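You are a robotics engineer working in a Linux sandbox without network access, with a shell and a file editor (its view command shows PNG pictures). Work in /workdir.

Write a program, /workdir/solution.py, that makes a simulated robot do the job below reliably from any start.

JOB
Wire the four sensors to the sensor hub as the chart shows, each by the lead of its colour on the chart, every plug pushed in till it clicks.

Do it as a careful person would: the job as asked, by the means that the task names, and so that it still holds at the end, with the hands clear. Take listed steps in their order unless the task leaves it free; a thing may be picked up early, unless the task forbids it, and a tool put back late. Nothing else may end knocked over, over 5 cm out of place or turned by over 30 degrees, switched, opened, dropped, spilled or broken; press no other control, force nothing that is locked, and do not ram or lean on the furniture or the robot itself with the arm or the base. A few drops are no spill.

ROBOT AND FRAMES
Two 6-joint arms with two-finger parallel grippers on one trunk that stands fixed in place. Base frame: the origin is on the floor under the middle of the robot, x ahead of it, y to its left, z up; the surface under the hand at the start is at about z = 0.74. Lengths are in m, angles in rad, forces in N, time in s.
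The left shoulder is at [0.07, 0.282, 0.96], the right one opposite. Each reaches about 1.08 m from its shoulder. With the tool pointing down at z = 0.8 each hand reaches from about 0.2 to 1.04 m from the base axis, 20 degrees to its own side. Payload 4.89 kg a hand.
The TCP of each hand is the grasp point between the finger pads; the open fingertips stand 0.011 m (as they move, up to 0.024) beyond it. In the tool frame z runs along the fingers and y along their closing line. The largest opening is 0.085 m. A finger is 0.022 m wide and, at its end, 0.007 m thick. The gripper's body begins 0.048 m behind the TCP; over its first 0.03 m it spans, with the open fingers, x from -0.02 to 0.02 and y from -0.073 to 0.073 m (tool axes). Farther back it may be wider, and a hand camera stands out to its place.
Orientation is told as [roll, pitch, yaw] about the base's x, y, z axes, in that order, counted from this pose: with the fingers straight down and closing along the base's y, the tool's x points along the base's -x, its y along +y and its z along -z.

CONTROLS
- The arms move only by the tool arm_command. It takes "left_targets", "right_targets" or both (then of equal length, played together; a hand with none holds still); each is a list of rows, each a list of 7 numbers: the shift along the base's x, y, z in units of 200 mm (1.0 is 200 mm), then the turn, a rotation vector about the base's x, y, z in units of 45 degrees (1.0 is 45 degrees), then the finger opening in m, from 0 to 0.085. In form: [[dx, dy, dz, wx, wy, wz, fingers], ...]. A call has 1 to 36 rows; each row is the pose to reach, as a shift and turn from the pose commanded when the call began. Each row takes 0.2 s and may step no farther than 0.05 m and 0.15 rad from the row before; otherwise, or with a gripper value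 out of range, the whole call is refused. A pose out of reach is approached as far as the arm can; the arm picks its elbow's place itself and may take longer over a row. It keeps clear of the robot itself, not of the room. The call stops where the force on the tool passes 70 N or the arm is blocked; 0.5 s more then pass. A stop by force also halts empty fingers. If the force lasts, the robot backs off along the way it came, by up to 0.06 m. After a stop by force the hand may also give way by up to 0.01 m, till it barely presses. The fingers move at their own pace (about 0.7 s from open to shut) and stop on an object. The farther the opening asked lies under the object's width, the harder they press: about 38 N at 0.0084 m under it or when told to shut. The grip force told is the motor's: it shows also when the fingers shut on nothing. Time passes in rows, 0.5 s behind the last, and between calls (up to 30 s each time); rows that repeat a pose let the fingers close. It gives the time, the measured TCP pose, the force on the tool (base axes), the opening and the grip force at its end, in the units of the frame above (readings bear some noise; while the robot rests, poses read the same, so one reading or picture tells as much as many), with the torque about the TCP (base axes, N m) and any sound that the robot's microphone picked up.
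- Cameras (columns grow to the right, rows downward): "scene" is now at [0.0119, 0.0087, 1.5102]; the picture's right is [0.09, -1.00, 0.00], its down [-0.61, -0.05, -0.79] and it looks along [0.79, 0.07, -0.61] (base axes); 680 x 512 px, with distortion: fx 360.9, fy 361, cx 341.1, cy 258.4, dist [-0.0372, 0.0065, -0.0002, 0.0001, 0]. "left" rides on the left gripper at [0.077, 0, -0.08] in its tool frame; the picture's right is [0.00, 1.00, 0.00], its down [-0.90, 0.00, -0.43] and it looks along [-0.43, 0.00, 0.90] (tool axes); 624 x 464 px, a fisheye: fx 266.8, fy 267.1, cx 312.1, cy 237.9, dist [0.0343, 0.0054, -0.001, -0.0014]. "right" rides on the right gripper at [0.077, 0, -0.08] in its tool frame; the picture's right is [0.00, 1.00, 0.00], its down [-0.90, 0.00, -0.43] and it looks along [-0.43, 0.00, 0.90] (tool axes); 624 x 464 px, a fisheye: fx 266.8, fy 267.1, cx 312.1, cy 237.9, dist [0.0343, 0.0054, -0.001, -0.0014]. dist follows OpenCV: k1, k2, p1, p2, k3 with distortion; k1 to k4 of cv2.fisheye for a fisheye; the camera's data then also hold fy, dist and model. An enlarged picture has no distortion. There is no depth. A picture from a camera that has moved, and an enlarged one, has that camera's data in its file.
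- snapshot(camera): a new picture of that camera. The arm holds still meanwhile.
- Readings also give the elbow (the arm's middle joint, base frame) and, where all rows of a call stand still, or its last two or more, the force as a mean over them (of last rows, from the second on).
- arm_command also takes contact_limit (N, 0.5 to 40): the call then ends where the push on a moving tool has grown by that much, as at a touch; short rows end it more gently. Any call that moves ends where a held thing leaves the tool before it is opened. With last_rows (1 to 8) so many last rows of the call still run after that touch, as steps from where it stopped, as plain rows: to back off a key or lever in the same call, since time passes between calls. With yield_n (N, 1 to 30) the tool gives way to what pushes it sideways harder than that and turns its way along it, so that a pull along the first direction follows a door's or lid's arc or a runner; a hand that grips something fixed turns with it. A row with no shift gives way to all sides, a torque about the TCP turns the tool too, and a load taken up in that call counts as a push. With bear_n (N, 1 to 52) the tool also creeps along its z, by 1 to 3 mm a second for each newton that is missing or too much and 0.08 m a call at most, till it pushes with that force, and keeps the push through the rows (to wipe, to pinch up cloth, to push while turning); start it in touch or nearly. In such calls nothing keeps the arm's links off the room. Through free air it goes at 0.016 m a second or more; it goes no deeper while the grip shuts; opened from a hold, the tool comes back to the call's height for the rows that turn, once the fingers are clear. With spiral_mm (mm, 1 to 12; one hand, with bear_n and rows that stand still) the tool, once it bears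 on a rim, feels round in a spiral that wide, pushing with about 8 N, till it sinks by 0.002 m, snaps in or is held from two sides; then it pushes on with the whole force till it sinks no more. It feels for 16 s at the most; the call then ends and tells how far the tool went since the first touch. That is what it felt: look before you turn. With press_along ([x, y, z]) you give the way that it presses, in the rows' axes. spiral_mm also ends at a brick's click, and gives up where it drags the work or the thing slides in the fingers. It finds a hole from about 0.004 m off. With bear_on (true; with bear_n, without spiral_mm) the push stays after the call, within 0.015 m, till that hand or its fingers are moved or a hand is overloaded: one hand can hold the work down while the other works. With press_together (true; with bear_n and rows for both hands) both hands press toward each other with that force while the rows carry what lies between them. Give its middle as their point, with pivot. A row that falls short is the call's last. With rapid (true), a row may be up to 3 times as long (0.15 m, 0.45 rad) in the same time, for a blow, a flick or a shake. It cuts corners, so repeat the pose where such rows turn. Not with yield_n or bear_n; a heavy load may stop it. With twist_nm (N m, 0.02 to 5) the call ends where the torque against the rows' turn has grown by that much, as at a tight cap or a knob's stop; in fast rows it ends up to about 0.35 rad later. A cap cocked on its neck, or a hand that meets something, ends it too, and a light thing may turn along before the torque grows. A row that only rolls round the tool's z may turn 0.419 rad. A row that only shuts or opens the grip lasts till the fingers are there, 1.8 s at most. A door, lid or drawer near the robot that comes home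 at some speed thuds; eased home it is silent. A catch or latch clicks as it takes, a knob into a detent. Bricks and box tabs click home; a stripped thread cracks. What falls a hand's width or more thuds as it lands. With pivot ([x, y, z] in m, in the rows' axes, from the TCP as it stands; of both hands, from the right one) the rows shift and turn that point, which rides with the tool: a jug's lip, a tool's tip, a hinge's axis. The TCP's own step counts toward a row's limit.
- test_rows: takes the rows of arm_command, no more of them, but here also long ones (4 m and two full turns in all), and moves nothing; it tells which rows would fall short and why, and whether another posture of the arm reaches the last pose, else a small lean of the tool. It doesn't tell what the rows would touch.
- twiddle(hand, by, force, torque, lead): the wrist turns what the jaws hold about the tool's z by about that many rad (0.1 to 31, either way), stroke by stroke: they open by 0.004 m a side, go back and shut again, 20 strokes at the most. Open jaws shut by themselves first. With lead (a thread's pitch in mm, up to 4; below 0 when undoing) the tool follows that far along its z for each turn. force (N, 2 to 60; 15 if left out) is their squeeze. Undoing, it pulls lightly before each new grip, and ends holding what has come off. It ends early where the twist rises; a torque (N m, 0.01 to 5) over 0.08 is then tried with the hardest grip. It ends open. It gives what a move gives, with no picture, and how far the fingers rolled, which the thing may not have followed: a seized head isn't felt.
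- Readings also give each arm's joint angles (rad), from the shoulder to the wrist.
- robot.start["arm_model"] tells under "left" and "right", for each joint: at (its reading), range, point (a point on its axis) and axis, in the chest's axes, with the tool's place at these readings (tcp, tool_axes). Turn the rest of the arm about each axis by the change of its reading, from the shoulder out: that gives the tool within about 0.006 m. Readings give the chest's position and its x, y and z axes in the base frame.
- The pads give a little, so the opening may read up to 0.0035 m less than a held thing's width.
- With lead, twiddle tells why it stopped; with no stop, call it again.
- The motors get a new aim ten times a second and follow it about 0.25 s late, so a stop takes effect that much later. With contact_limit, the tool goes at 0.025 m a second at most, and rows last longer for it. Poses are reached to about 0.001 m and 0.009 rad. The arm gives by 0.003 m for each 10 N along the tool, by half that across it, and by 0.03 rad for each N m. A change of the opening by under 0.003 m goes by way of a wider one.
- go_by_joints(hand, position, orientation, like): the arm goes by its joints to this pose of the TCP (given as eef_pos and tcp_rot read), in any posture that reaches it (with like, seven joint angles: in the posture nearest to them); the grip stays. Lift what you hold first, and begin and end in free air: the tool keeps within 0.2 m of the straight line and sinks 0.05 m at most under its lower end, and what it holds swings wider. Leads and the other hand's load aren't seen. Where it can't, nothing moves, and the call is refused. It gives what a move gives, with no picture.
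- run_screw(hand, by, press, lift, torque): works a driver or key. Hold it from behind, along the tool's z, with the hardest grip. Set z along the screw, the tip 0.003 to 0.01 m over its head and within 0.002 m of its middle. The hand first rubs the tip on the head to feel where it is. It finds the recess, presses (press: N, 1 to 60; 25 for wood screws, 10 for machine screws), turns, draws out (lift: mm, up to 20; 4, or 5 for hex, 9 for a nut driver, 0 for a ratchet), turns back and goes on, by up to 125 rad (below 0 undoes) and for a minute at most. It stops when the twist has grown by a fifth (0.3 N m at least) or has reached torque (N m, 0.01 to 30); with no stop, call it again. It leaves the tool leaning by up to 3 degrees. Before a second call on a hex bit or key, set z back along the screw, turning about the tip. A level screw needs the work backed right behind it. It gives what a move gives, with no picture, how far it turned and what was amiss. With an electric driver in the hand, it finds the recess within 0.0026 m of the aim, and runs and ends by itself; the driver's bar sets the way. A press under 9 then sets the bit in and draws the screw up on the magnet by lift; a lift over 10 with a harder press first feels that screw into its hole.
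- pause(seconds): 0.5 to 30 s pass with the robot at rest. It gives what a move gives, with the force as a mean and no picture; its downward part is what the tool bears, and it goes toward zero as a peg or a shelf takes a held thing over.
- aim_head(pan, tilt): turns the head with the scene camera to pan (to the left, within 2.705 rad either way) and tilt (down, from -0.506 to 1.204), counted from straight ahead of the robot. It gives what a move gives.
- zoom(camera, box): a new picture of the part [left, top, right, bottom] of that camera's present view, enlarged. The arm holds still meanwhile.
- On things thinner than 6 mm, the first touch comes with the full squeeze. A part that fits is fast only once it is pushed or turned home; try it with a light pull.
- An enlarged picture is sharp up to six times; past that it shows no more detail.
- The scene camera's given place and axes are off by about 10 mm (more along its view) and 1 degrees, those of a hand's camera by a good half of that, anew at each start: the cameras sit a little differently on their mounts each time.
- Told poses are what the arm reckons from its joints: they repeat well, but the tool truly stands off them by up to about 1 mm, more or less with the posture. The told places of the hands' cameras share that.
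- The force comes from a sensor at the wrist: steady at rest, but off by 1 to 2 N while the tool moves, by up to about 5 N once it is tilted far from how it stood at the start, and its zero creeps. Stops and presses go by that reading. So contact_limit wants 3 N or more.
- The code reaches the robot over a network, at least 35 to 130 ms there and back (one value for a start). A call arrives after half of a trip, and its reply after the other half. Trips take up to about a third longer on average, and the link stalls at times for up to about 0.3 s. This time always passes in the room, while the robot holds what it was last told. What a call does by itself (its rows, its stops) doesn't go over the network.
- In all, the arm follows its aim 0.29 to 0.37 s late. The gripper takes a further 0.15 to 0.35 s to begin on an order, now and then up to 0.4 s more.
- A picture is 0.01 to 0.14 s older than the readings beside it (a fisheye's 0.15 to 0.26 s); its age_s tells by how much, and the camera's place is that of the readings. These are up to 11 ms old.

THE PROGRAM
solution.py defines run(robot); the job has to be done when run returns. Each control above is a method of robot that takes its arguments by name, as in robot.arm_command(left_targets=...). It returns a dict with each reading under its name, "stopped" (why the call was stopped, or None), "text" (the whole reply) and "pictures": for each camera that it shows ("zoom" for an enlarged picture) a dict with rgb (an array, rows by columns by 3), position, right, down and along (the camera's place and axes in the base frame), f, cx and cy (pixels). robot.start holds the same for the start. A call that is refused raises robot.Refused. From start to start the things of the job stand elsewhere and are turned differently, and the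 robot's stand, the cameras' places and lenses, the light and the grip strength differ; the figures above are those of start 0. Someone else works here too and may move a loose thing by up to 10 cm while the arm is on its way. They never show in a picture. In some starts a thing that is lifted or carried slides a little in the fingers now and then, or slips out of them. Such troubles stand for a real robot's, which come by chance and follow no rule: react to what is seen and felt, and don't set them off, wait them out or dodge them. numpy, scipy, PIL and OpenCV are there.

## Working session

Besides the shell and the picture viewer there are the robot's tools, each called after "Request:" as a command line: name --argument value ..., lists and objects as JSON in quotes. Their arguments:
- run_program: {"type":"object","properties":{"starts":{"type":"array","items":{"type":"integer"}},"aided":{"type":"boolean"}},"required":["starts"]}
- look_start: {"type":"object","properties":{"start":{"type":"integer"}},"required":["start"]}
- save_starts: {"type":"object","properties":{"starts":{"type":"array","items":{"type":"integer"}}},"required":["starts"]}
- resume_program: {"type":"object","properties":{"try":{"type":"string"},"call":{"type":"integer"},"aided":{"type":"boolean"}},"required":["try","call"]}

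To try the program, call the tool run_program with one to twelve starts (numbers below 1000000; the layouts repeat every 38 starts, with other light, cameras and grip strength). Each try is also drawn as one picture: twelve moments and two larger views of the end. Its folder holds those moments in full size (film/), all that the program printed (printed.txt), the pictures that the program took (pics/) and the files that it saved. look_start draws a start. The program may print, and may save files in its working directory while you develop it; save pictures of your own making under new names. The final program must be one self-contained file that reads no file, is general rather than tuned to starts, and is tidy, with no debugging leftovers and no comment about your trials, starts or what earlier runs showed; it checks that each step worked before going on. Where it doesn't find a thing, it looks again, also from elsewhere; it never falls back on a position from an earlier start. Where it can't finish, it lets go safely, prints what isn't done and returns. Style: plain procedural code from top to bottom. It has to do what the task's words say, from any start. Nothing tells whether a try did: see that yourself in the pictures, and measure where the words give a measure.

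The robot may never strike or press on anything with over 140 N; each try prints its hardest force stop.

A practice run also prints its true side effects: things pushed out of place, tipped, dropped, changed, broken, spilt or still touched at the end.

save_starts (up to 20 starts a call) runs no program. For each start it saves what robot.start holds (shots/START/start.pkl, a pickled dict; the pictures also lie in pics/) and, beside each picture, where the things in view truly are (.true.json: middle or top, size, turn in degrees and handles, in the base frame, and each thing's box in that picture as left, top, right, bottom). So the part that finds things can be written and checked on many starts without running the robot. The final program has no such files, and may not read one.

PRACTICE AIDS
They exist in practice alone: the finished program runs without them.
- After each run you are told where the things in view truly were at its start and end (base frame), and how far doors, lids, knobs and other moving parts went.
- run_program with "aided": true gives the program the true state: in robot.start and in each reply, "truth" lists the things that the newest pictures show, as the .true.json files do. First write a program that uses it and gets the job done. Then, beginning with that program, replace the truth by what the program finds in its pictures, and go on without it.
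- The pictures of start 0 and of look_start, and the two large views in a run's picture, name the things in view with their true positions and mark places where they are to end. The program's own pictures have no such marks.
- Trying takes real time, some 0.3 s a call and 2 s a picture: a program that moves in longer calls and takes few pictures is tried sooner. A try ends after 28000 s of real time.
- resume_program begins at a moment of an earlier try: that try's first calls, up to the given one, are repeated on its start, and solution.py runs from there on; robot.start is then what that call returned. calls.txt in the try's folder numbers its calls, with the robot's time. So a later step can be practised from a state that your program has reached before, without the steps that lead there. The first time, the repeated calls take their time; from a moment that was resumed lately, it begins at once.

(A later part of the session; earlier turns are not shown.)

```bash
cd /workdir && sed -n 1,420p dev/p3.py
```

```text
# ---------------------------------------------------------------------------------------------------- the leads

def seated_pose(rail, socket):
    return from_rail(rail, [0.0005 - COLLAR_END, SOCKETS[socket], 0.0]), direction(rail[3])


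def colour_for(job, socket):
    return next(colour for colour, sockets in job["wiring"].items() if socket in sockets)


def open_sockets(job, colour):
    return [socket for socket in job["wiring"][colour] if socket not in job["seated"]]


def loose_plugs(job, pictures, rail, middle, half_size):
    """The plugs that lie in a rectangle around `middle` and do not sit in a socket."""
    views = [top_view(picture, rail, middle, half_size, LYING_Z) for picture in pictures]
    plugs = []
    for colour in COLOURS:
        fixed = [seated_pose(rail, socket)[0] for socket in job["seated"] if colour_for(job, socket) == colour]
        found = []
        for picture, (points, masks) in zip(pictures, views):
            for score, place, axis in find_plugs(picture, colour, points, masks[colour]):
                sight = unit(place - picture["position"])
                if all(np.linalg.norm(np.cross(point - place, sight)) > 0.011 for point in fixed):
                    found.append((score, place, axis))
        plugs += [{"colour": colour, "middle": place, "axis": axis, "picture": best_view(pictures, place)}
                  for _, place, axis in distinct(found)[:len(open_sockets(job, colour))]]
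    return plugs


def best_view(pictures, point):
    return min(pictures, key=lambda picture: np.abs(project(picture, point) / picture["rgb"].shape[1::-1] - 0.5).max())


def pieces(mask):
    return np.sum(cv2.connectedComponentsWithStats(mask)[2][1:, cv2.CC_STAT_AREA] > 30)


def spread(mask, cells):
    return cv2.dilate(mask, cv2.getStructuringElement(cv2.MORPH_ELLIPSE, (2 * cells + 1,) * 2))


def find_leads(job, plugs, middle, half_size):
    """For each colour: the loose plugs, the places that the lead covers, and the colours of the leads that lie on it."""
    views = [top_view(picture, job["rail"]["scene"], middle, half_size, CABLE_RADIUS) for picture in job["views"]]
    leads, masks = {}, {}
    for colour in COLOURS:
        mask = (np.max([view[1][colour] for view in views], axis=0) > 0.4).astype(np.uint8)
        _, labels, stats, _ = cv2.connectedComponentsWithStats(mask)
        masks[colour] = mask * (stats[labels, cv2.CC_STAT_AREA] > 30)
    cuts = {(colour, other): pieces(masks[colour]) - pieces(masks[colour] | spread(masks[other], 3) & spread(masks[colour], 10))
            for colour, other in itertools.permutations(COLOURS, 2)}
    for colour, mask in masks.items():
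        under = [other for other in COLOURS if other != colour and cuts[colour, other] > max(cuts[other, colour], 0)]
        leads[colour] = {"colour": colour, "plugs": [plug for plug in plugs if plug["colour"] == colour],
                         "places": views[0][0][mask > 0][::5], "under": under}
    return leads


def survey(job):
    """Look over the table with the head camera.  Gives the leads, and forgets plugs that left their sockets."""
    rail = job["rail"]["scene"]
    corners = np.array([[x, y, -SOCKET_HEIGHT] for x in (0.1, -0.34) for y in (-0.25, 0.25)])
    job["views"] = [look(job, "scene", from_rail(rail, corners + [0, y, 0])) for y in (0.42, 0.0, -0.42)]
    for socket in sorted(job["seated"]):
        middle, axis = seated_pose(rail, socket)
        picture = best_view(job["views"], middle)
        points = on_plug(picture, middle, axis, round_plug(np.linspace(-0.008, 0.008, 5), BARREL_RADIUS, (-40, -15, 15, 40)))
        if sample(picture, picture["mask"][colour_for(job, socket)], points).mean() < 0.25:
            job["seated"].remove(socket)
    table = from_rail(rail, [-0.12, 0, 0]), (0.23, TABLE_END + 0.02)
    return find_leads(job, loose_plugs(job, job["views"], rail, *table), *table)


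def trace_cable(picture, colour, start, heading, rail, length):
    """Follow a cable over the table.  Gives points on it, 8 mm apart, and its headings there."""
    image = cv2.GaussianBlur(picture["mask"][colour], (0, 0), 0.0012 * picture["f"] / np.linalg.norm(start - picture["position"]))
    points, headings, point, gap = [], [], start.copy(), 0
    turns = np.linspace(-0.45, 0.45, 19)
    for _ in range(round(length / 0.008)):
        point[2] = max(point[2] - 0.0012, table_height(rail) + CABLE_RADIUS)
        ahead = point + direction(heading + turns)[:, None] * np.array([0.005, 0.008, 0.011, 0.014, 0.017])[:, None]
        scores = sample(picture, image, ahead).mean(1) - 0.4 * turns ** 2
        heading += turns[scores.argmax()]
        point = point + 0.008 * direction(heading)
        gap = gap + 1 if scores.max() < 0.3 else 0
        if gap > 3:
            break
        if not gap:
            points.append(point.copy())
            headings.append(heading)
    return np.reshape(points, (-1, 3)), np.array(headings)


# ---------------------------------------------------------------------------------------------------- planning

def gripper_points(opening):
    """Points on the outside of the gripper, in the tool's frame."""
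    inner = opening / 2
    points = [*itertools.product((0.06, 0.082, 0.103), (-0.016, 0.016), (-0.115, -0.074)),
              *itertools.product((-0.06, -0.045), (-0.02, 0.0, 0.02), (-0.128, -0.082))]
    for height in np.arange(0.0, 0.1, 0.012):
        outer = np.interp(height, (0.0, 0.008, 0.05, 0.096), (inner + 0.007, inner + 0.014, inner + 0.033, 0.067))
        half = 0.011 if height < 0.04 else 0.02
        across = np.linspace(inner, outer, 2 + int((outer - inner) / 0.016))
        points += itertools.product((-half, 0.0, half), np.r_[across, -across], [FINGERTIP - height])
    return np.array(points)


def fixture_clearance(job, rail, points):
    """How far each group of points keeps from the rail, the chart and the seated plugs."""
    plugs = [((-0.04, SOCKETS[socket] - 0.009, -0.009), (0.0, SOCKETS[socket] + 0.009, 0.009)) for socket in job["seated"]]
    x, y, z = np.moveaxis(to_rail(rail, points).astype(np.float32), -1, 0)
    nearest = np.ones_like(x)
    for (x0, y0, z0), (x1, y1, z1) in FIXTURES + plugs:
        nearest = np.minimum(nearest, np.maximum.reduce([x0 - x, x - x1, y0 - y, y - y1, z0 - z, z - z1]))
    return nearest.min(-1)


def plug_clearance(plugs, points):
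    """How far each group of points keeps from some loose plugs."""
    nearest = np.ones(points.shape[:-2])
    for plug in plugs:
        offsets = points - plug["middle"]
        along = np.clip(offsets @ plug["axis"], -0.008, COLLAR_END)
        nearest = np.minimum(nearest, np.linalg.norm(offsets - along[..., None] * plug["axis"], axis=-1).min(-1) - BARREL_RADIUS)
    return nearest


def spine_of(plug, rail):
    """Places along a plug and the first stretch of its cable: points, headings, radii and lengths from the middle."""
    lengths = np.array([0.012, 0.006, 0.0, -0.006, -0.012, -0.018])
    points = plug["middle"] + lengths[:, None] * plug["axis"]
    heading = heading_of(plug["axis"])
    cable, headings = trace_cable(plug["picture"], plug["colour"], plug["middle"] + RELIEF_END * plug["axis"], heading + np.pi, rail, 0.2)
    return (np.r_[points, cable], np.r_[lengths * 0 + heading, headings - np.pi], np.r_[lengths * 0 + BARREL_RADIUS, headings * 0 + CABLE_RADIUS],
            np.r_[lengths, RELIEF_END - 0.008 * np.arange(1, len(cable) + 1)])


def clutter_image(picture, colour, points, radii):
    """Where the picture shows leads, leaving out the given stretch of the lead of one colour."""
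    own = picture["mask"][colour].copy()
    pixels = np.round(project(picture, points)).astype(int).tolist()
    widths = 2 * (radii + 0.0025) * picture["f"] / np.linalg.norm(points - picture["position"], axis=1)
    for first, second, width in zip(pixels, pixels[1:], widths):
        cv2.line(own, first, second, 0.0, int(width) + 1)
    return np.max([own] + [picture["mask"][other] for other in COLOURS if other != colour], axis=0)


def rate_grasps(job, rail, picture, clutter, others, points, axes, radius, opening):
    """The TCP's places for taking the lead at `points` with the given tool axes, and how awkward each grasp is."""
    corners = np.array([*itertools.product((-0.011, 0.011), (-opening / 2 - 0.007, opening / 2 + 0.007), [FINGERTIP])])
    drop = -(axes[:, 2] @ corners.T).min(1)
    depth = np.maximum((table_height(rail) + drop - points[:, 2]) / -axes[:, 2, 2], FINGERTIP - 0.008)
    positions = points - depth[:, None] * axes[:, :, 2]
    shape = gripper_points(opening)
    body = positions[:, None] + shape @ axes.transpose(0, 2, 1)
    hard = np.minimum(fixture_clearance(job, rail, body), fixture_clearance(job, rail, body - HOVER * axes[:, None, :, 2]))
    soft = plug_clearance(others, body[:, shape[:, 2] > 0.005])
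    cost = 20.0 * (hard < 0.001) + 0.8 * np.clip(1 - hard / 0.006, 0, 1) + 5.0 * (soft < -0.002) + np.clip(0.6 - soft / 0.005, 0, 1)
    cost += 400 * np.maximum(min(0.005, radius) - (FINGERTIP - depth), 0) + 20.0 * (depth > FINGERTIP - 0.0008)
    level = unit(axes.transpose(0, 2, 1)[:, :2] * [1, 1, 0])
    for low, high, height, weight in ((0.0, radius, 2 * radius, 16.0), (radius + 0.002, opening / 2 + 0.008, CABLE_RADIUS, 8.0)):
        across = np.linspace(low, high, 5)
        spots = points[:, None] + np.array([*itertools.product(np.linspace(-0.013, 0.013, 9), np.r_[across, -across])]) @ level
        spots[..., 2] = table_height(rail) + height
        cost += weight * sample(picture, clutter, spots).mean(1)
    return positions, cost


def grasp_choices(job, rail, plug, others, least_lean):
    """Ways to take a plug, least awkward first.  With a lean they hold it ready for a socket; without, they only move it."""
    proper = least_lean is not None
    points, headings, radii, lengths = spine_of(plug, rail)
    clutter = clutter_image(plug["picture"], plug["colour"], points, radii)
    others = [other for other in others if 0.012 < np.linalg.norm(other["middle"] - plug["middle"]) < 0.3]
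    rise = np.arcsin(plug["axis"][2])
    if proper:
        points, lengths = plug["middle"] + np.outer([0.0, -0.004], plug["axis"]), np.array([0.0, -0.004])
        groups = [((0, 1), (0, -0.2, 0.2, -0.4, 0.4), (least_lean + rise, least_lean + rise + 0.15), np.linspace(-0.3, 0.3, 9), opening) for opening in (0.028, 0.022)]
    else:
        cable = range(8, len(points), 2)
        groups = [(range(6), (0, -0.4, 0.4, np.pi), (0.0,), np.linspace(-0.4, 0.4, 9), opening) for opening in (0.028, 0.022)]
        groups += [(cable, (0, np.pi), (0.0,), (0.0, -0.1, 0.1), 0.014)] * (len(cable) > 0)
    choices = []
    for *values, opening in groups:
        place, twist, lean, roll = np.array([*itertools.product(*values)]).T
        place = place.astype(int)
        axes = tool_axes(headings[place] + twist, np.maximum(lean, 0.0), roll)
        positions, cost = rate_grasps(job, rail, plug["picture"], clutter, others, points[place], axes, radii[place[0]], opening)
        cost += 1.2 * np.abs(np.sin(twist)) + 0.5 * np.abs(roll) + 0.5 * (lean - lean.min()) + 0.2 * (opening == 0.022)
        cost += (40 if proper else 10) * np.abs(lengths[place])
        choices += [{"cost": cost[k], "position": positions[k], "axes": axes[k], "opening": opening, "length": lengths[place[k]],
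                     "point": points[place[k]], "proper": proper} for k in np.flatnonzero(cost < 15)]
    return sorted(choices, key=lambda grasp: grasp["cost"])


def hover_pose(grasp):
    return grasp["position"] - HOVER * grasp["axes"][:, 2], grasp["axes"]


def best_grasp(choices, hand):
    """The first of the choices that the hand can reach."""
    reachable = (grasp for grasp in choices[:150] if in_reach(hand, grasp["position"], grasp["axes"]) and in_reach(hand, *hover_pose(grasp)))
    return next(reachable, {"cost": np.inf})


def lean_for(job, hand, socket):
    """The least lean of the tool with which a hand reaches a socket, or None."""
    rail = job["rail"][hand]
    for lean in np.arange(LEAN, 0.51, 0.05):
        axes = tool_axes(rail[3], lean)
        if in_reach(hand, seated_pose(rail, socket)[0] + 0.003 * direction(rail[3]) - 0.016 * axes[:, 2], axes):
            return lean
    return None


def grasp_for(job, rail, hand, plug, plugs, socket):
    """The best grasp that holds a plug ready for a socket or, if that is too awkward, the best one to move it."""
    lean = lean_for(job, hand, socket)
    setbacks = sum(colour == plug["colour"] and np.linalg.norm(spot - plug["middle"]) < 0.025 for colour, spot in job["setbacks"])
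    grasp = best_grasp(grasp_choices(job, rail, plug, plugs, lean), hand)
    if lean is not None and grasp["cost"] + 0.5 * setbacks > AWKWARD:
        grasp = best_grasp(grasp_choices(job, rail, plug, plugs, None), hand)
    return dict(grasp, cost=grasp["cost"] + setbacks + 3.0 * (not grasp.get("proper")))


def choose_plug(job, lead, plugs):
    """The plug of a lead to take next, the hand for it and the socket it is meant for; or None."""
    rail, steps = job["rail"]["scene"], []
    for plug, hand, socket in itertools.product(lead["plugs"], SIDE, open_sockets(job, lead["colour"])):
        y = to_rail(rail, plug["middle"])[1]
        cost = grasp_for(job, rail, hand, plug, plugs, socket)["cost"] + 3 * (lean_for(job, hand, socket) or LEAN)
        steps.append((cost + 15 * abs(y - SOCKETS[socket]) - 0.3 * SIDE[hand] * (y + SOCKETS[socket]), plug, hand, socket))
    cost, *step = min(steps, key=lambda step: step[0], default=[np.inf])
    return step if np.isfinite(cost) else None


def bend_of(lead, places):
    """The one of the places that lies farthest from the lead's plugs."""
    distances = np.min([np.linalg.norm(places - plug["middle"], axis=1) for plug in lead["plugs"]], axis=0)
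    return places[np.argmax(distances * (distances < HALF_LEAD + 0.02))]


def cable_grasps(job, rail, picture, lead, plugs, middle):
    """Ways to take a lead by its cable near the bend, which lies about at `middle`; least awkward first."""
    points, masks = top_view(picture, rail, middle, (0.13, 0.13), CABLE_RADIUS)
    on_cable = cv2.GaussianBlur(masks[lead["colour"]], (0, 0), 1.0) > 0.7
    places = points[::3, ::3][on_cable[::3, ::3]]
    if len(places) < 10:
        return []
    bend = bend_of(lead, places)
    places = places[(to_rail(rail, places)[:, 0] > TABLE_FRONT + 0.003) & (np.linalg.norm(places - bend, axis=1) < 0.13)]
    if len(places) == 0:
        return []
    own = picture["mask"][lead["colour"]]
    headings = np.arange(-18, 18) * np.pi / 36
    lines = places[:, None, None] + direction(headings)[:, None] * np.linspace(-0.011, 0.011, 12)[:, None]
    fits = sample(picture, cv2.GaussianBlur(own, (0, 0), 0.001 * picture["f"] / np.linalg.norm(middle - picture["position"])), lines).mean(-1)
    places, headings, fits = np.tile(places, (2, 1)), np.r_[headings[fits.argmax(1)], headings[fits.argmax(1)] + np.pi], np.tile(fits.max(1), 2)
    axes, opening = tool_axes(headings), 0.018
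    clutter = np.max([picture["mask"][other] for other in COLOURS if other != lead["colour"]], axis=0)
    positions, cost = rate_grasps(job, rail, picture, clutter, plugs, places, axes, CABLE_RADIUS, opening)
    tips = np.array([*itertools.product((-0.012, 0.0, 0.012), (-0.016, -0.012, -0.008, 0.008, 0.012, 0.016))])
    offsets = np.linalg.norm(places - bend, axis=1)
    cost += 8 * sample(picture, own, places[:, None] + tips @ axes.transpose(0, 2, 1)[:, :2]).mean(1) + 1.5 * (1 - fits) + 25 * offsets
    return [{"cost": cost[k], "position": positions[k], "axes": axes[k], "opening": opening, "length": -HALF_LEAD, "point": places[k],
             "offset": offsets[k], "bend": bend, "proper": False} for k in np.argsort(cost) if cost[k] < 15]


def reaching(hand, point, axes):
    """The pose that holds the fingertips at a point, tilted outward as far as the arm's reach demands; or None."""
    for tilt in np.arange(0.0, 0.85, 0.1):
        tilted = Rotation.from_rotvec(-tilt * direction(arm_heading(hand, point) + np.pi / 2)).as_matrix() @ axes
        if in_reach(hand, point - (FINGERTIP - CABLE_RADIUS) * tilted[:, 2], tilted):
            return point - (FINGERTIP - CABLE_RADIUS) * tilted[:, 2], tilted
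    return None


def laying_path(job, hand, lead, grasp, lane):
    """The poses that lay a lead, which hangs from the hand, along a lane with its plugs toward the rail; or None."""
    rail = job["rail"][hand]
    hang = HALF_LEAD + grasp["offset"]
    spin = rail[3] - heading_of(np.mean([plug["middle"] for plug in lead["plugs"]], axis=0) - grasp["bend"])
    axes = Rotation.from_euler("z", spin).as_matrix() @ grasp["axes"]
    landing = from_rail(rail, [0.075 if abs(lane) > RAIL_END else -0.035, lane, CABLE_RADIUS - SOCKET_HEIGHT])
    slope = ((-0.05, 1.1), (-0.05, 1.0), (0.52, 0.86), (0.86, 0.5), (1.0, 0.12), (1.03, 0.025))
    path = [reaching(hand, landing - hang * back * direction(rail[3]) + hang * up * UP, axes) for back, up in slope]
    return None if any(pose is None for pose in path) else path


def choose_lane(job, hand, lead, grasp, leads, wanted):
    """The clear lane in the hand's reach that is nearest to the wanted one: its cost and the way to lay the lead there."""
    taken = to_rail(job["rail"]["scene"], np.concatenate([other["places"] for other in leads.values() if other is not lead]))[:, 1]
    lanes = np.sign(wanted) * np.linspace(INNER_LANE, OUTER_LANE, 6) if abs(wanted) > RAIL_END else np.linspace(-0.3, 0.3, 31)
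    costs = np.abs(lanes - wanted) + 6 * np.maximum(0.06 - np.abs(lanes[:, None] - taken).min(1, initial=1.0), 0)
    for k in np.argsort(costs):
        path = laying_path(job, hand, lead, grasp, lanes[k])
        if path:
            return costs[k], path
    return np.inf, None


def is_loose(job, colour):
    return len(open_sockets(job, colour)) == 2


def sum_of_sockets(job, colour):
    return sum(SOCKETS[socket] for socket in job["wiring"][colour])


def lane_for(job, colour):
    """Where a lead should lie to be wired: between its sockets while no cable hangs there, else beside the rail."""
    low, high = sorted(SOCKETS[socket] for socket in job["wiring"][colour])
    if any(low - 0.03 < SOCKETS[socket] < high + 0.03 for socket in job["seated"]):
        return INNER_LANE * np.sign(low + high)
    return (low + high) / 2


def choose_carry(job, lead, leads):
    """The lead that has to be carried before the given one can be wired, and the lane for it; or None."""
    rail = job["rail"]["scene"]
    spans = {colour: to_rail(rail, other["places"])[:, 1] for colour, other in leads.items()
             if is_loose(job, colour) and other["plugs"] and len(other["places"])}
    if lead["colour"] not in spans:
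        return None
    low, high = sorted(SOCKETS[socket] for socket in job["wiring"][lead["colour"]])
    lane = lane_for(job, lead["colour"])
    queue = [colour for colour, span in spans.items() if colour != lead["colour"] and np.any((span > low - 0.04) & (span < high + 0.04))]
    if not queue and job["laid"].get(lead["colour"]) == lane and abs(np.median(spans[lead["colour"]]) - lane) < 0.2:
        return None
    colour = min(queue, key=lambda colour: (len(leads[colour]["under"]), -abs(sum_of_sockets(job, colour))), default=lead["colour"])
    for _ in range(2):
        colour = next((other for other in leads[colour]["under"] if other in spans and other not in job["laid"]), colour)
    if colour == lead["colour"] and not queue:
        return lead, lane
    side = np.sign(np.median(spans[colour]))
    return leads[colour], side * (INNER_LANE if side * sum_of_sockets(job, colour) > 0 else OUTER_LANE)


def choose_resting_pose(job, hand, plug, grasp, plugs, socket):
    """The tool pose that lays a held lead down with its plug in the clear, in reach of a hand that serves the socket."""
    rail = job["rail"]["scene"]
    limp = grasp["length"] < RELIEF_END
    turns = (0.0,) if limp else (0.0, -0.5, 0.5, -1.0, 1.0, -1.6, 1.6)
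    x, y, turn = np.array([*itertools.product(np.arange(-0.17, -0.07, 0.015), np.arange(-0.3, 0.31, 0.02), turns)]).T
    middles = from_rail(rail, np.stack([x, y, 0 * x + LYING_Z - SOCKET_HEIGHT], -1))
    axes = tool_axes(heading_of(plug["axis"]) + turn, LEAN)
    others = [other for other in plugs if np.linalg.norm(other["middle"] - plug["middle"]) > 0.012]
    positions, cost = np.zeros_like(middles), np.zeros(len(x))
    for picture, part in zip(job["views"], (y > 0.21, np.abs(y) <= 0.21, y < -0.21)):
        points, _, radii, _ = spine_of(dict(plug, picture=picture), rail)
        clutter = clutter_image(picture, plug["colour"], points, radii)
        positions[part], cost[part] = rate_grasps(job, rail, picture, clutter, others, middles[part], axes[part], BARREL_RADIUS, 0.04)
    shift = np.linalg.norm(middles - plug["middle"], axis=1)
    for seated in job["seated"]:
        cost += np.clip(1.5 - np.abs(y - SOCKETS[seated]) / 0.05, 0, 1) * np.clip((x + 0.17) / 0.04, 0, 1.5)
    cost += 6 * shift + 2.0 * (shift < 0.035) + 0.3 * np.abs(turn) + 0.3 * np.abs(wrap(heading_of(plug["axis"]) + turn - rail[3]))
    for k in np.argsort(cost):
        spin = Rotation.from_euler("z", turn[k]).as_matrix()
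        pose = middles[k] + spin @ (grasp["position"] - plug["middle"]), spin @ grasp["axes"]
        pose[0][2] = grasp["position"][2] - max(grasp["point"][2] - table_height(rail) - LYING_Z - 0.002, 0)
        spare = [positions[k] - 0.04 * SIDE[taker] * np.array([0, 1, 0]) for taker in SIDE]
        if (in_reach(hand, *pose) and fixture_clearance(job, rail, pose[0] + gripper_points(0.03) @ pose[1].T) > 0.005
                and any(in_reach(taker, place, axes[k]) for taker, place in zip(SIDE, spare) if lean_for(job, taker, socket))):
            return pose
    return grasp["position"], grasp["axes"]


# ---------------------------------------------------------------------------------------------------- handling

def look_from_above(job, hand, point, radius):
    """Bring the hand's camera over a point of the table.  Gives its picture, or None where it cannot get there."""
    rail = job["rail"][hand]
    now = heading_of(-hand_pose(job, hand)[1][:, 0])
    for elevation, turn in itertools.product((1.5, 1.3, 1.1), (0.0, -0.8, 0.8, -1.6, 1.6, 2.4)):
        position, axes = camera_pose(point, now + SIDE[hand] * turn, 1.55 - elevation, elevation, 0.25)
        if in_reach(hand, position, axes) and fixture_clearance(job, rail, position + gripper_points(WIDE_OPEN) @ axes.T) > 0.012:
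            if move(job, hand, [(position, axes)], WIDE_OPEN, rest=2):
                return look(job, hand, point + radius * direction(np.arange(8) * np.pi / 4))
    return None


def look_closely(job, hand, plug, plugs, socket):
    """Measure a plug with the hand's camera.  Gives it, all loose plugs and the best grasp for it, or None."""
    rail = job["rail"][hand]
    for _ in range(3):
        picture, expected = look_from_above(job, hand, plug["middle"], 0.13), plug["middle"]
        near = loose_plugs(job, [picture], rail, expected, (0.12, 0.12)) if picture else []
        same = [other for other in near if other["colour"] == plug["colour"]]
        if not same:
            return None
        plug = min(same, key=lambda other: np.linalg.norm(other["middle"] - expected))
        if np.linalg.norm(plug["middle"] - expected) < 0.04:
            break
    plug["middle"], plug["axis"], _ = fit_plug(picture, plug["colour"], plug["middle"], plug["axis"], np.array([0.003, 0.003, 0.0015, 0.06, 0.06, 0.1]))
    plugs = near + [other for other in plugs if np.abs(other["middle"] - expected).max() > 0.11]
    grasp = grasp_for(job, rail, hand, plug, plugs, socket)
    return (plug, plugs, grasp) if np.isfinite(grasp["cost"]) else None


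def grip(job, hand, opening):
    """Shut or open the fingers where the hand stands.  Gives the opening that they reach."""
    take_note(job, job["robot"].arm_command(**{hand + "_targets": [[0.0] * 6 + [opening]]}))
    return job["now"][hand + "_opening"]


def withdraw(job, hand, opening):
    """Let go and draw the fingers back along their length."""
    grip(job, hand, opening)
    position, axes = hand_pose(job, hand)
    move(job, hand, [(position - 0.03 * axes[:, 2], axes), (position - 0.09 * axes[:, 2], axes)], opening, step=0.025, rest=1)


def take(job, hand, grasp):
    """Go down around the lead till the fingertips touch, and shut.  Tells whether the fingers hold what they should."""
    position, axes, opening = grasp["position"], grasp["axes"], grasp["opening"]
```

```bash
cd /workdir && sed -n '421,$p' dev/p3.py
```

```text
    if not move(job, hand, [hover_pose(grasp), (position - 0.02 * axes[:, 2], axes)], opening, step=0.025, rest=1):
        return False
    move(job, hand, [(position + 0.003 * axes[:, 2], axes)], opening, step=0.004, contact_limit=3.5)
    short = (position - hand_pose(job, hand)[0]) @ axes[:, 2]
    if short > 0.0055:
        return False
    thin = grasp["length"] < RELIEF_END
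    move(job, hand, [(position - (short + (0.0004 if thin else 0.0012)) * axes[:, 2], axes)], opening)
    low, high = (0.001, 0.01) if thin else (0.0135, 0.017) if grasp["proper"] else (0.004, 0.018)
    return low < grip(job, hand, SHUT) < high


def holds(job, hand):
    return job["now"][hand + "_opening"] > 0.012


def measure_held(job, hand, colour, held, also=()):
    """Look at the plug in the fingers.  Gives the picture, and the plug's middle and axis in the tool's frame or None."""
    position, axes = hand_pose(job, hand)
    middle, axis = position + axes @ held[0], axes @ held[1]
    frame = [middle + length * axis + side * axes[:, 1] for length in (-0.035, 0.035) for side in (-0.018, 0.018)]
    picture = look(job, hand, [*frame, *also])
    middle, axis, fit = fit_plug(picture, colour, middle, axis, np.array([0.0025, 0.0008, 0.002, 0.02, 0.1, 0.02]), axes, held=True)
    return picture, (((middle - position) @ axes, axis @ axes) if fit > 0.45 else None)


def pose_for(rail, held, pin):
    """The tool pose that holds the plug square to the sockets with the tip of its pin at `pin`."""
    axes = tool_axes(rail[3], np.clip(np.arctan2(held[1][2], -held[1][0]), 0.1, 0.7))
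    return pin - axes @ (held[0] + PIN_END * held[1]), axes


def push_home(job, hand, rail, search):
    """Press the held plug along the sockets' axis, feeling for the hole if asked to.  Tells whether it clicked."""
    del job["sounds"][:]
    options = {"spiral_mm": 5.0} if search else {}
    take_note(job, job["robot"].arm_command(**{hand + "_targets": [[0.0] * 6 + [SHUT]] * 7}, bear_n=22.0,
                                            press_along=direction(rail[3]).tolist(), **options))
    return job["sounds"][-1:] == ["snap"]


def plug_in(job, hand, plug, socket):
    """Carry the held plug to its socket and push it in till it clicks.  Tells whether it did."""
    rail = job["rail"][hand]
    inward, hole = direction(rail[3]), socket_place(rail, socket)
    position, axes = hand_pose(job, hand)
    held = (plug["middle"] - position) @ axes * [1, 0, 1], unit(plug["axis"] @ axes * [1, 0, 1])
    way = [(position - HOVER * axes[:, 2], axes), pose_for(rail, held, hole - 0.042 * inward + 0.06 * UP)]
    if not (move(job, hand, way, SHUT, step=0.025) and holds(job, hand)):
        return False
    for attempt in range(4):
        if not (move(job, hand, [pose_for(rail, held, hole - 0.03 * inward)], SHUT, step=0.02, rest=2) and holds(job, hand)):
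            return False
        picture, held = measure_held(job, hand, plug["colour"], held, [hole + 0.014 * UP])
        if held is None:
            return False
        pixel = find_circle(picture, rail, hole, HOLE_RADIUS, 0.003)
        aim = hole if pixel is None else on_plane(picture, pixel, hole, inward)
        if not move(job, hand, [pose_for(rail, held, aim - gap * inward) for gap in (0.02, 0.003)], SHUT, step=0.01, rest=1):
            return False
        if push_home(job, hand, rail, search=attempt % 2 == 1):
            return True
        position, axes = hand_pose(job, hand)
        move(job, hand, [(position - 0.015 * inward, axes)], SHUT, step=0.005)
    return False


def lay_down(job, hand, pose, lift):
    """Carry what the hand holds to a pose on the table, `lift` above it on the way, and let go."""
    position, axes = hand_pose(job, hand)
    way = [(position - 0.004 * axes[:, 2], axes), (pose[0] + (lift + 0.004) * UP, pose[1])]
    move(job, hand, way, SHUT, step=0.015)
    position, axes = hand_pose(job, hand)
    move(job, hand, [(np.r_[position[:2], pose[0][2] + 0.001], axes)], SHUT, step=0.005, contact_limit=4.0)
    withdraw(job, hand, 0.026)


def draw_in(job, hand, grasp, along):
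    """Drag a lead whose bend cannot be taken, such as one that hangs over the edge, along the middle of the table."""
    rail = job["rail"][hand]
    outward = -np.sign(along @ rail_axes(rail)[:, 1])
    y = np.clip(to_rail(rail, grasp["point"])[1] + 0.07 * outward, -0.48, 0.48)
    spin = Rotation.from_euler("z", rail[3] - outward * np.pi / 2 - heading_of(along)).as_matrix()
    pose = reaching(hand, from_rail(rail, [-0.13, y, 0.006 - SOCKET_HEIGHT]), spin @ grasp["axes"])
    if pose and take(job, hand, grasp):
        lay_down(job, hand, pose, 0.04)
    elif pose:
        withdraw(job, hand, grasp["opening"])


def carry_lead(job, hand, lead, leads, lane):
    """Take a loose lead by its bend, lift it clear and lay it along a lane.  Tells whether it was laid."""
    rail = job["rail"][hand]
    plugs = [plug for other in leads.values() for plug in other["plugs"]]
    bend = bend_of(lead, lead["places"])
    picture = look_from_above(job, hand, bend, 0.13)
    grasp = best_grasp(cable_grasps(job, rail, picture, lead, plugs, bend) if picture else [], hand)
    if not np.isfinite(grasp["cost"]) or np.linalg.norm(grasp["bend"] - bend) > 0.06:
        return False
    along = np.mean([plug["middle"] for plug in lead["plugs"]], axis=0) - grasp["bend"]
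    if grasp["offset"] > 0.05:
        draw_in(job, hand, grasp, along)
        return False
    way_down = choose_lane(job, hand, lead, grasp, leads, lane)[1]
    toward = along * [0.6, 0.6, 0]
    height = 1.1 * (HALF_LEAD + grasp["offset"])
    way_up = [reaching(hand, grasp["point"] + (1 - np.cos(a)) * toward + height * np.sin(a) * UP, grasp["axes"]) for a in (0.3, 0.7, 1.1, 1.57)]
    if way_down is None or any(pose is None for pose in way_up):
        return False
    laid = take(job, hand, grasp) and all(move(job, hand, way, SHUT, step=step, smooth=True)
                                          for way, step in ((way_up, 0.017), (way_down[:1], 0.03), (way_down[1:], 0.02)))
    withdraw(job, hand, grasp["opening"])
    return laid


def hand_for_carry(job, lead, leads, lane):
    """The hand that can bring a lead nearest to a lane."""
    rail, bend = job["rail"]["scene"], bend_of(lead, lead["places"])
    choices = cable_grasps(job, rail, best_view(job["views"], bend), lead, [], bend)
    costs = {}
    for hand in SIDE:
        grasp = best_grasp(choices, hand)
        reach = choose_lane(job, hand, lead, grasp, leads, lane)[0] if np.isfinite(grasp["cost"]) else 0
        costs[hand] = min(grasp["cost"], 20) + 10 * reach - SIDE[hand] * bend[1]
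    return min(costs, key=costs.get)


def wire_one_plug(job, plugs, plug, hand, socket):
    """Take a plug and seat it, or first move it to where it can be taken properly."""
    seen = look_closely(job, hand, plug, plugs, socket)
    job["setbacks"].append((plug["colour"], plug["middle"]))
    if seen is None:
        return
    plug, plugs, grasp = seen
    resting = choose_resting_pose(job, hand, plug, grasp, plugs, socket)
    if not take(job, hand, grasp):
        withdraw(job, hand, grasp["opening"])
    elif not grasp["proper"]:
        lay_down(job, hand, resting, 0.006)
    elif plug_in(job, hand, plug, socket):
        job["seated"].add(socket)
        withdraw(job, hand, RELEASE_OPEN)
    elif holds(job, hand):
        lay_down(job, hand, resting, 0.05)
    else:
        withdraw(job, hand, RELEASE_OPEN)


def run(robot):
    job = {"robot": robot, "now": robot.start, "sounds": [], "rail": {}, "seated": set(), "setbacks": [], "laid": {},
           "fix": {camera: np.zeros(6) for camera in ("scene", "left", "right")}}
    for hand in SIDE:
        park(job, hand)
    job["wiring"] = find_rail_and_chart(job)
    if job["wiring"] is None:
        print("Not done: nothing is wired, because the hub or the chart could not be made out.")
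        return
    if not all([calibrate_hand(job, hand) for hand in SIDE]):
        print("Not done: nothing is wired, because a hand's camera could not make out the sockets.")
        return
    rail = (job["rail"]["left"] + job["rail"]["right"]) / 2
    job["rail"]["scene"], job["fix"]["scene"], _ = fit_rail(job["head sightings"], rail, [1e-4] * 4, [0.008, 0.012])

    outermost_first = sorted(COLOURS, key=lambda colour: -abs(sum_of_sockets(job, colour)))
    for _ in range(MOST_STEPS):
        leads = survey(job)
        pending = [colour for colour in outermost_first if open_sockets(job, colour)]
        if not pending:
            break
        lead = leads[min(pending, key=lambda colour: is_loose(job, colour))]
        plugs = [plug for other in leads.values() for plug in other["plugs"]]
        carry = choose_carry(job, lead, leads)
        if carry:
            hand = hand_for_carry(job, carry[0], leads, carry[1])
            if carry_lead(job, hand, carry[0], leads, carry[1]):
                job["laid"][carry[0]["colour"]] = carry[1]
        else:
            step = choose_plug(job, lead, plugs)
            if step is None:
                break
            hand = step[1]
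            wire_one_plug(job, plugs, *step)
        park(job, hand)

    for colour in COLOURS:
        for socket in open_sockets(job, colour):
            print("Not done: the %s lead is not plugged into %s." % (colour, socket))
```

```bash
cd /workdir && cat dev/dbg.py dev/build.sh dev/ed.py dev/lg.sh dev/sv.py dev/common.py; ls runs; ls runs/014* | head -40
```

```text
# ======================= development only
import pickle, time, traceback
np.set_printoptions(precision=1, suppress=True, linewidth=220)
_F = open('log.txt', 'w')
_J = {}
_print = print
def LOG(*a):
    j = _J.get('job')
    _print('%6.1f' % (j['now']['time_s'] if j else 0), *a, file=_F, flush=True)
def _r(p):
    return to_rail(_J['job']['rail']['scene'], p) * 1000
def _pl(p):
    return '%s %s h%.0f r%.0f' % (p['colour'], _r(p['middle']).round(), np.degrees(heading_of(p['axis'])), np.degrees(np.arcsin(p['axis'][2])))
def _g(g):
    if 'axes' not in g: return 'none'
    e = np.degrees(Rotation.from_matrix(g['axes'] @ TOOL_DOWN).as_euler('yxz'))
    return '%s c%.2f t%.0f w%.0f lean%.0f roll%.0f h%.0f' % ('PROPER' if g['proper'] else 'move', g['cost'], g['length'] * 1000, g['opening'] * 1000, -e[0], e[1], e[2])
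def _st(h):
    n = _J['job']['now']
    return 'tcp %s F %s op %.1f' % (_r(n[h + '_eef_pos']), np.array(n[h + '_wrist_force']), n[h + '_opening'] * 1000)
def _wrap(name, after):
    f = globals()[name]
    def g(*a, **k):
        if a and isinstance(a[0], dict) and 'robot' in a[0]: _J['job'] = a[0]
        r = f(*a, **k)
        try: after(r, *a, **k)
        except Exception: LOG('logerr', traceback.format_exc())
        return r
    globals()[name] = g
_N = {'pic': 0, 'steps': 0, 'moves': 0, 'carries': 0, 'pushes': 0, 'bad': []}
def _note(r, job, reply):
    if reply.get('heard'): LOG('   heard', reply['heard'])
    if reply.get('stopped') and 'as much as was asked' not in reply['stopped']: LOG('   STOP', reply['stopped'][:150]); _N['bad'].append('stop@%.0f' % reply['time_s'])
    if 'pop' in str(reply.get('heard')): _N['bad'].append('pop@%.0f' % reply['time_s'])
_wrap('take_note', _note)
_wrap('find_rail_and_chart', lambda r, job: LOG('chart', r))
_wrap('calibrate_hand', lambda r, job, h: LOG('cal', h, r, job['rail'][h] * 1000, job['fix'][h] * 1000))
def _sv(leads, job):
    _N['steps'] += 1
    r = [p for l in leads.values() for p in l['plugs']]
    LOG('under', {c: l['under'] for c, l in leads.items() if l['under']})
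    LOG('SURVEY', _N['steps'], 'seated', len(job['seated']), '|', '; '.join(_pl(p) for p in r))
    pickle.dump({k: job[k] for k in ('rail', 'fix', 'wiring', 'seated', 'setbacks', 'laid')}, open('job%02d.pkl' % _N['steps'], 'wb'))
    rail = job['rail']['scene']
    G = grid(from_rail(rail, [0, 0, -0.05]), -rail_axes(rail)[:, 1], -rail_axes(rail)[:, 0], np.arange(-0.67, 0.67, 0.001), np.arange(-0.09, 0.35, 0.001))
    a, b, c = [sample(p, p['rgb'], G)[..., ::-1] for p in job['views']]
    im = np.ascontiguousarray(np.hstack([a[:, :460], b[:, 460:880], c[:, 880:]]))
    for p in r:
        q, e = [tuple(int(v) for v in (670 - _r(x)[1], 90 - _r(x)[0])) for x in (p['middle'], p['middle'] + 0.04 * p['axis'])]
        cv2.line(im, q, e, (255, 255, 255), 1)
    cv2.imwrite('sv%02d.jpg' % _N['steps'], im)
_wrap('survey', _sv)
_wrap('choose_plug', lambda r, job, *a: LOG(' choose', r and (_pl(r[0]), r[1], r[2])))
_wrap('choose_carry', lambda r, job, *a: r and LOG(' carry', r[0]['colour'], 'to %.2f' % r[1]))
def _cg(r, job, rail, pic, lead, plugs, middle):
    if plugs:
        LOG('  cable', _r(middle).round(), r and (_r(r[0]['bend']).round(), _r(r[0]['point']).round(), _g(r[0]), 'off %.0f' % (r[0]['offset'] * 1000)))
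        cv2.imwrite('cl%02d.jpg' % _N['steps'], pic['rgb'][::-1, ::-1, ::-1])
_wrap('cable_grasps', _cg)
_wrap('choose_lane', lambda r, job, h, *a: LOG('  lane', h, '%.2f' % r[0], r[1] and (_r(r[1][-1][0]).round(), 'tilt %.1f' % np.arccos(min(1, -r[1][0][1][2, 2])))))
def _cl(r, job, h, *a):
    _N['carries'] += 1; LOG(' carried', r, h)
    if not r: _N['bad'].append('carry@%.0f' % job['now']['time_s'])
_wrap('carry_lead', _cl)
_wrap('draw_in', lambda *a: _N['bad'].append('draw'))
def _lc(r, job, *a):
    LOG(' close', r and (_pl(r[0]), _g(r[2])))
    if r is None: _N['bad'].append('unseen@%.0f' % job['now']['time_s'])
    else: cv2.imwrite('cl%02d.jpg' % _N['steps'], r[0]['picture']['rgb'][::-1, ::-1, ::-1])
_wrap('look_closely', _lc)
def _tk(r, job, h, g):
    LOG(' take', r, 'short %.1f' % ((g['position'] - hand_pose(job, h)[0]) @ g['axes'][:, 2] * 1000), _st(h))
    if not r: _N['bad'].append('take@%.0f' % job['now']['time_s'])
_wrap('take', _tk)
def _fp(r, pic, colour, m, a, *x, **k):
    LOG('   fit q%.2f' % r[2], (r[0] - m) * 1000)
_wrap('fit_plug', _fp)
def _mh(r, job, h, colour, held, *a):
    f = lambda q: q and '%s lean %.1f' % (q[0] * 1000, np.degrees(np.arctan2(q[1][2], -q[1][0])))
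    LOG('  held', f(held), '->', f(r[1]))
    _N['pic'] += 1; cv2.imwrite('hd%02d_%d.jpg' % (_N['steps'], _N['pic']), r[0]['rgb'][::-1, ::-1, ::-1])
    if 'truth' in job['now']:
        T = job['robot'].snapshot(camera=h)['truth']; p, ax = hand_pose(job, h)
        t = min([t for t in T if 'plug' in t['name']], key=lambda t: np.linalg.norm(np.array(t['centre']) - p))
        est = r[1] and (r[1][0] + 0.0037 * r[1][1]) * 1000
        LOG('  truth centre', (np.array(t['centre']) - p) @ ax * 1000, 'tilt', t['tilt'], 'est', est)
_wrap('measure_held', _mh)
def _fc(r, pic, rail, middle, radius, reach):
    if _N['steps']: LOG('  ring', r is not None and (on_plane(pic, r, middle, direction(rail[3])) - middle) * 1000)
_wrap('find_circle', _fc)
def _ph(r, job, h, *a, **k):
    _N['pushes'] += 1; LOG('  push', r, k, _st(h))
    if not r: _N['bad'].append('push@%.0f' % job['now']['time_s'])
_wrap('push_home', _ph)
def _pi(r, job, h, *a):
    LOG(' plug_in', r, _st(h))
    if not r: _N['bad'].append(('fail@%.0f' if holds(job, h) else 'slip@%.0f') % job['now']['time_s'])
_wrap('plug_in', _pi)
def _ld(r, job, h, pose, *a):
    _N['moves'] += 1; LOG(' laid at', _r(pose[0]))
_wrap('lay_down', _ld)
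_run = run
def run(robot):
    globals()['print'] = LOG
    try: _run(robot)
    except Exception:
        LOG(traceback.format_exc()); _N['bad'].append(traceback.format_exc()[-400:])
    j = _J['job']
    _print('seated', len(j['seated']), 'steps', _N['steps'] - 1, 'carries', _N['carries'], 'moves', _N['moves'], 'pushes', _N['pushes'], 't %.0f' % j['now']['time_s'], *_N['bad'])
cd /workdir
if [ "$1" = final ]; then cat dev/p1.py dev/p2.py dev/p3.py > solution.py; else cat dev/p1.py dev/p2.py dev/p3.py dev/dbg.py > solution.py; fi
python -m py_compile solution.py && wc -l solution.py
def rep(f,a,b,n=1):
    s=open('/workdir/dev/%s.py'%f).read()
    assert s.count(a)>=1,('missing',a[:60])
    assert n==0 or s.count(a)==n,('count',s.count(a),a[:60])
    open('/workdir/dev/%s.py'%f,'w').write(s.replace(a,b))
def fn(f,name,new):
    "replace top-level function"
    import re
    s=open('/workdir/dev/%s.py'%f).read()
    i=s.index('\ndef %s('%name)+1
    m=re.search(r'\n\n\n(?=\S)',s[i:])
    j=i+m.start() if m else len(s.rstrip('\n'))
    new=new.strip('\n')
    s=s[:i]+new+s[j:] if new else s[:i]+s[j+3:]
    open('/workdir/dev/%s.py'%f,'w').write(s)
# usage: lg.sh run start : compact log
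grep -v "fit q\|ring\|heard snap\|cal \|chart\|plug_in True\|truth\|held\|push True" /workdir/runs/$(printf %03d $1)_start$2/log.txt | sed "s/ -4[4-8]\.\]/]/g; s/\. / /g; s/  */ /g; s/'//g; s/ r-\?0\b//g; s/tcp.*op/op/" | cut -c1-${3:-170}
import sys; sys.path.insert(0,'/workdir/dev')
from common import *
# usage: sv.py run start[:a-b] ...
fs=[];lab=[]
for a in sys.argv[2:]:
    k,_,r=a.partition(':'); f=sorted(glob.glob('/workdir/runs/%03d_start%s/sv*.jpg'%(int(sys.argv[1]),k)))
    idx=range(len(f))
    if r: idx=[i-1 for p in r.split(',') for i in range(int(p.split('-')[0]),int(p.split('-')[-1])+1) if i<=len(f)]
    fs+=[f[i] for i in idx]; lab+=['%s:%d'%(k,i+1) for i in idx]
sheet(fs,'/workdir/v/a.png',3,660,labels=lab)
import json, cv2, numpy as np, glob, os
def load(path):
    path=path.replace('.png','').replace('.json','')
    p=json.load(open(path+'.json'))
    for k in ('position','right','down','along','dist'):
        if k in p: p[k]=np.array(p[k],float)
    p['rgb']=cv2.imread(path+'.png')[...,::-1].copy()
    return p
def ray(p,u,v):
    d=p['right']*(u-p['cx'])/p['f']+p['down']*(v-p['cy'])/p['f']+p['along']
    return d/np.linalg.norm(d)
def onz(p,u,v,z):
    d=ray(p,u,v); return p['position']+d*(z-p['position'][2])/d[2]
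def sheet(paths,out,cols=3,w=600,rot=False,labels=None):
    ims=[]
    for k,f in enumerate(paths):
        im=cv2.imread(f) if isinstance(f,str) else f
        if rot: im=im[::-1,::-1]
        im=cv2.resize(im,(w,int(im.shape[0]*w/im.shape[1])),interpolation=cv2.INTER_AREA)
        im=np.ascontiguousarray(im)
        cv2.putText(im,labels[k] if labels else (os.path.basename(f)[:-4] if isinstance(f,str) else str(k)),(4,18),0,0.6,(255,0,255),2)
        ims.append(im)
    h=max(i.shape[0] for i in ims)
    ims=[np.vstack([i,np.zeros((h-i.shape[0],w,3),np.uint8)]) for i in ims]
    while len(ims)%cols: ims.append(ims[0]*0)
    cv2.imwrite(out,np.vstack([np.hstack(ims[k:k+cols]) for k in range(0,len(ims),cols)]))
002_start1
004_start0
005_start0
006_start0
007_start0
008_start0
008_start15
008_start24
008_start33
008_start4
008_start9
009_start0
009_start1
009_start24
009_start33
010_start0
010_start1
010_start2
010_start24
010_start3
010_start33
011_start0
011_start1
011_start2
011_start24
011_start3
011_start33
012_start2
013_start0
013_start1
013_start2
013_start26
013_start3
013_start33
014_start0
014_start1
014_start2
014_start26
014_start3
014_start33
runs/014_start0:
calls.txt
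cl01.jpg
cl02.jpg
cl03.jpg
cl04.jpg
cl05.jpg
cl06.jpg
cl07.jpg
cl08.jpg
cl09.jpg
cl10.jpg
cl11.jpg
cl12.jpg
cl13.jpg
film
film.png
hd04_1.jpg
hd05_2.jpg
hd08_3.jpg
hd09_4.jpg
hd10_5.jpg
hd11_6.jpg
hd12_7.jpg
hd13_8.jpg
job01.pkl
job02.pkl
job03.pkl
job04.pkl
job05.pkl
job06.pkl
job07.pkl
job08.pkl
job09.pkl
job10.pkl
job11.pkl
job12.pkl
job13.pkl
job14.pkl
log.txt
```

```bash
cd /workdir && python dev/sv.py 14 3 && sh dev/lg.sh 14 3 | head -70
```

```text
 48.7 under {red: [yellow]}
 48.7 SURVEY 1 seated 0 | red [-153 -22 ] h73; red [-114 -51 ] h73; yellow [-143 -120 ] h88; yellow [-193 -103 ] h85; green [-199 51 ] h-97; green [-153 61 ] h-95; blue [
 48.7 carry yellow to -0.55
 48.7 lane left inf None
 48.7 lane right 0.00 (array([-213., -550., -23.]), tilt 0.1)
 53.8 cable [-178 -365 -52.] (array([-185., -363., -52.]), array([-185., -360., -52.]), move c0.14 t-277 w18 lean-0 roll0 h-25, off 3)
 53.8 lane right 0.00 (array([-213., -550., -23.]), tilt 0.1)
 60.9 take True short 1.4 op 3.9
 84.4 carried True right
 88.6 under {}
 88.6 SURVEY 2 seated 0 | red [-153 -22 ] h73; red [-114 -51 ] h73; yellow [ 36 -477 ] h8; yellow [ 24 -588 ] h0; green [-153 61 ] h-95; green [-199 51 ] h-95; blue [-68 
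 88.6 carry red to -0.45
 88.6 lane left inf None
 88.6 lane right 0.24 (array([-213., -450., -23.]), tilt 0.1)
 94.2 cable [-206 -280 -52.] (array([-210., -278., -52.]), array([-210., -275., -52.]), move c0.16 t-277 w18 lean-0 roll0 h-30, off 3)
 94.2 lane right 0.24 (array([-213., -450., -23.]), tilt 0.1)
 101.7 take True short 1.3 op 3.9
 125.0 carried True right
 129.1 under {}
 129.1 SURVEY 3 seated 0 | red [ 35 -383 ] h5; red [ 25 -494 ] h-6; yellow [ 36 -477 ] h10; yellow [ 24 -588 ] h0; green [-199 52 ] h-95; green [-153 61 ] h-92; blue [-68
 129.1 carry blue to -0.20
 129.1 lane left 0.00 (array([-362., -200., -22.]), tilt 0.4)
 134.0 cable [-173 305 -52.] (array([-174., 304., -52.]), array([-138., 286., -52.]), move c1.33 t-277 w18 lean-0 roll0 h-55, off 40)
 134.0 lane left 0.00 (array([-362., -200., -22.]), tilt 0.4)
 142.4 take True short 3.6 op 2.4
 168.7 carried True left
 172.7 under {}
 172.7 SURVEY 4 seated 0 | red [ 35 -383 ] h5; red [ 25 -494 ] h-6; yellow [ 36 -477 ] h10; yellow [ 24 -588 ] h0; green [-83 148.] h100; green [-148 112 ] h150; blue [-1
 172.7 carry green to 0.45
 172.7 lane left 0.00 (array([-225., 450., -22.]), tilt 0.2)
 172.7 lane right inf None
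 179.8 cable [ -6 -91 -52.] (array([-13., -89., -52.]), array([-28., -92., -52.]), move c0.99 t-277 w18 lean-0 roll0 h10, off 15)
 179.8 lane left 0.00 (array([-226., 450., -22.]), tilt 0.2)
 189.4 take True short 2.1 op 3.3
 213.6 carried True left
 217.6 under {yellow: [red]}
 217.6 SURVEY 5 seated 0 | red [ 35 -383 ] h5; red [ 25 -494 ] h-6; yellow [ 36 -477 ] h10; yellow [ 24 -588 ] h0; green [ 20 497.] h8; green [ 22 434.] h15; blue [-150 -
 217.6 choose (blue [-127 -216 ] h5, right, chain encoder)
 224.6 close (blue [-128 -217 ] h4 r1, PROPER c1.33 t0 w22 lean13 roll-0 h4)
 229.3 take False short 16.7 op 22.5
 235.7 under {}
 235.7 SURVEY 6 seated 0 | red [ 24 -494 ] h-6; yellow [ 36 -477 ] h10; yellow [ 24 -588 ] h0; green [ 19 497.] h8; green [ 22 434.] h15; blue [-150 -201 ] h2; blue [-127
 235.7 choose (blue [-127 -216 ] h5, right, chain encoder)
 242.9 close (blue [-128 -217 ] h4 r1, move c4.59 t12 w28 lean-0 roll0 h-19)
 250.6 take True short 1.9 op 15.3
 257.4 laid at [ -83 -199.1 -30.3]
 261.2 under {yellow: [red]}
 261.2 SURVEY 7 seated 0 | red [ 35 -383 ] h5; red [ 25 -494 ] h-5; yellow [ 36 -477 ] h10; yellow [ 25 -589 ] h0; green [ 19 497.] h8; green [ 22 434.] h15; blue [-147 -
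 261.2 choose (blue [-147 -152 ] h20, right, hub 6)
 267.9 close (blue [-147 -152 ] h21 r1, PROPER c0.00 t0 w28 lean13 roll0 h21)
 276.0 take True short 2.1 op 15.3
 292.7 under {}
 292.7 SURVEY 8 seated 1 | red [ 35 -383 ] h5; red [ 25 -494 ] h-6; yellow [ 36 -477 ] h10; yellow [ 24 -588 ] h0; green [ 20 497.] h8; green [ 22 434.] h17; blue [ -83 -
 292.7 choose (blue [ -83 -213 ] h-62, right, chain encoder)
 299.3 close (blue [ -85 -213 ] h-62, PROPER c0.00 t0 w28 lean11 roll0 h-62)
 307.9 take True short 1.9 op 15.9
 325.2 under {}
 325.2 SURVEY 9 seated 2 | red [ 35 -383 ] h5; red [ 25 -494 ] h-6; yellow [ 36 -477 ] h10; yellow [ 24 -588 ] h0; green [ 19 497.] h8; green [ 21 433.] h15
 325.2 carry yellow to 0.16
 325.2 lane right 0.00 (array([-324., 160., -23.]), tilt 0.6)
 329.8 cable [-220 -557 -52.] (array([-218., -549., -52.]), array([-215., -549., -52.]), move c0.13 t-277 w18 lean-0 roll0 h-110, off 3)
 329.8 lane right 0.00 (array([-324., 160., -23.]), tilt 0.6)
 339.6 take True short 1.7 op 3.9
 364.8 carried True right
 369.6 under {}
 369.6 SURVEY 10 seated 2 | red [ -35 -519 ] h-17; red [ 35 -386 ] h2; yellow [-69 226.] h15; yellow [-90 159.] h17; green [ 20 497.] h8; green [ 22 434.] h15
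 369.6 choose (yellow [-69 226.] h15, left, feed eye)
 374.8 close (yellow [-70 226.] h15 r1, PROPER c0.00 t0 w28 lean12 roll0 h15)
 382.6 take True short 2.1 op 15.6
 398.3 under {}
```

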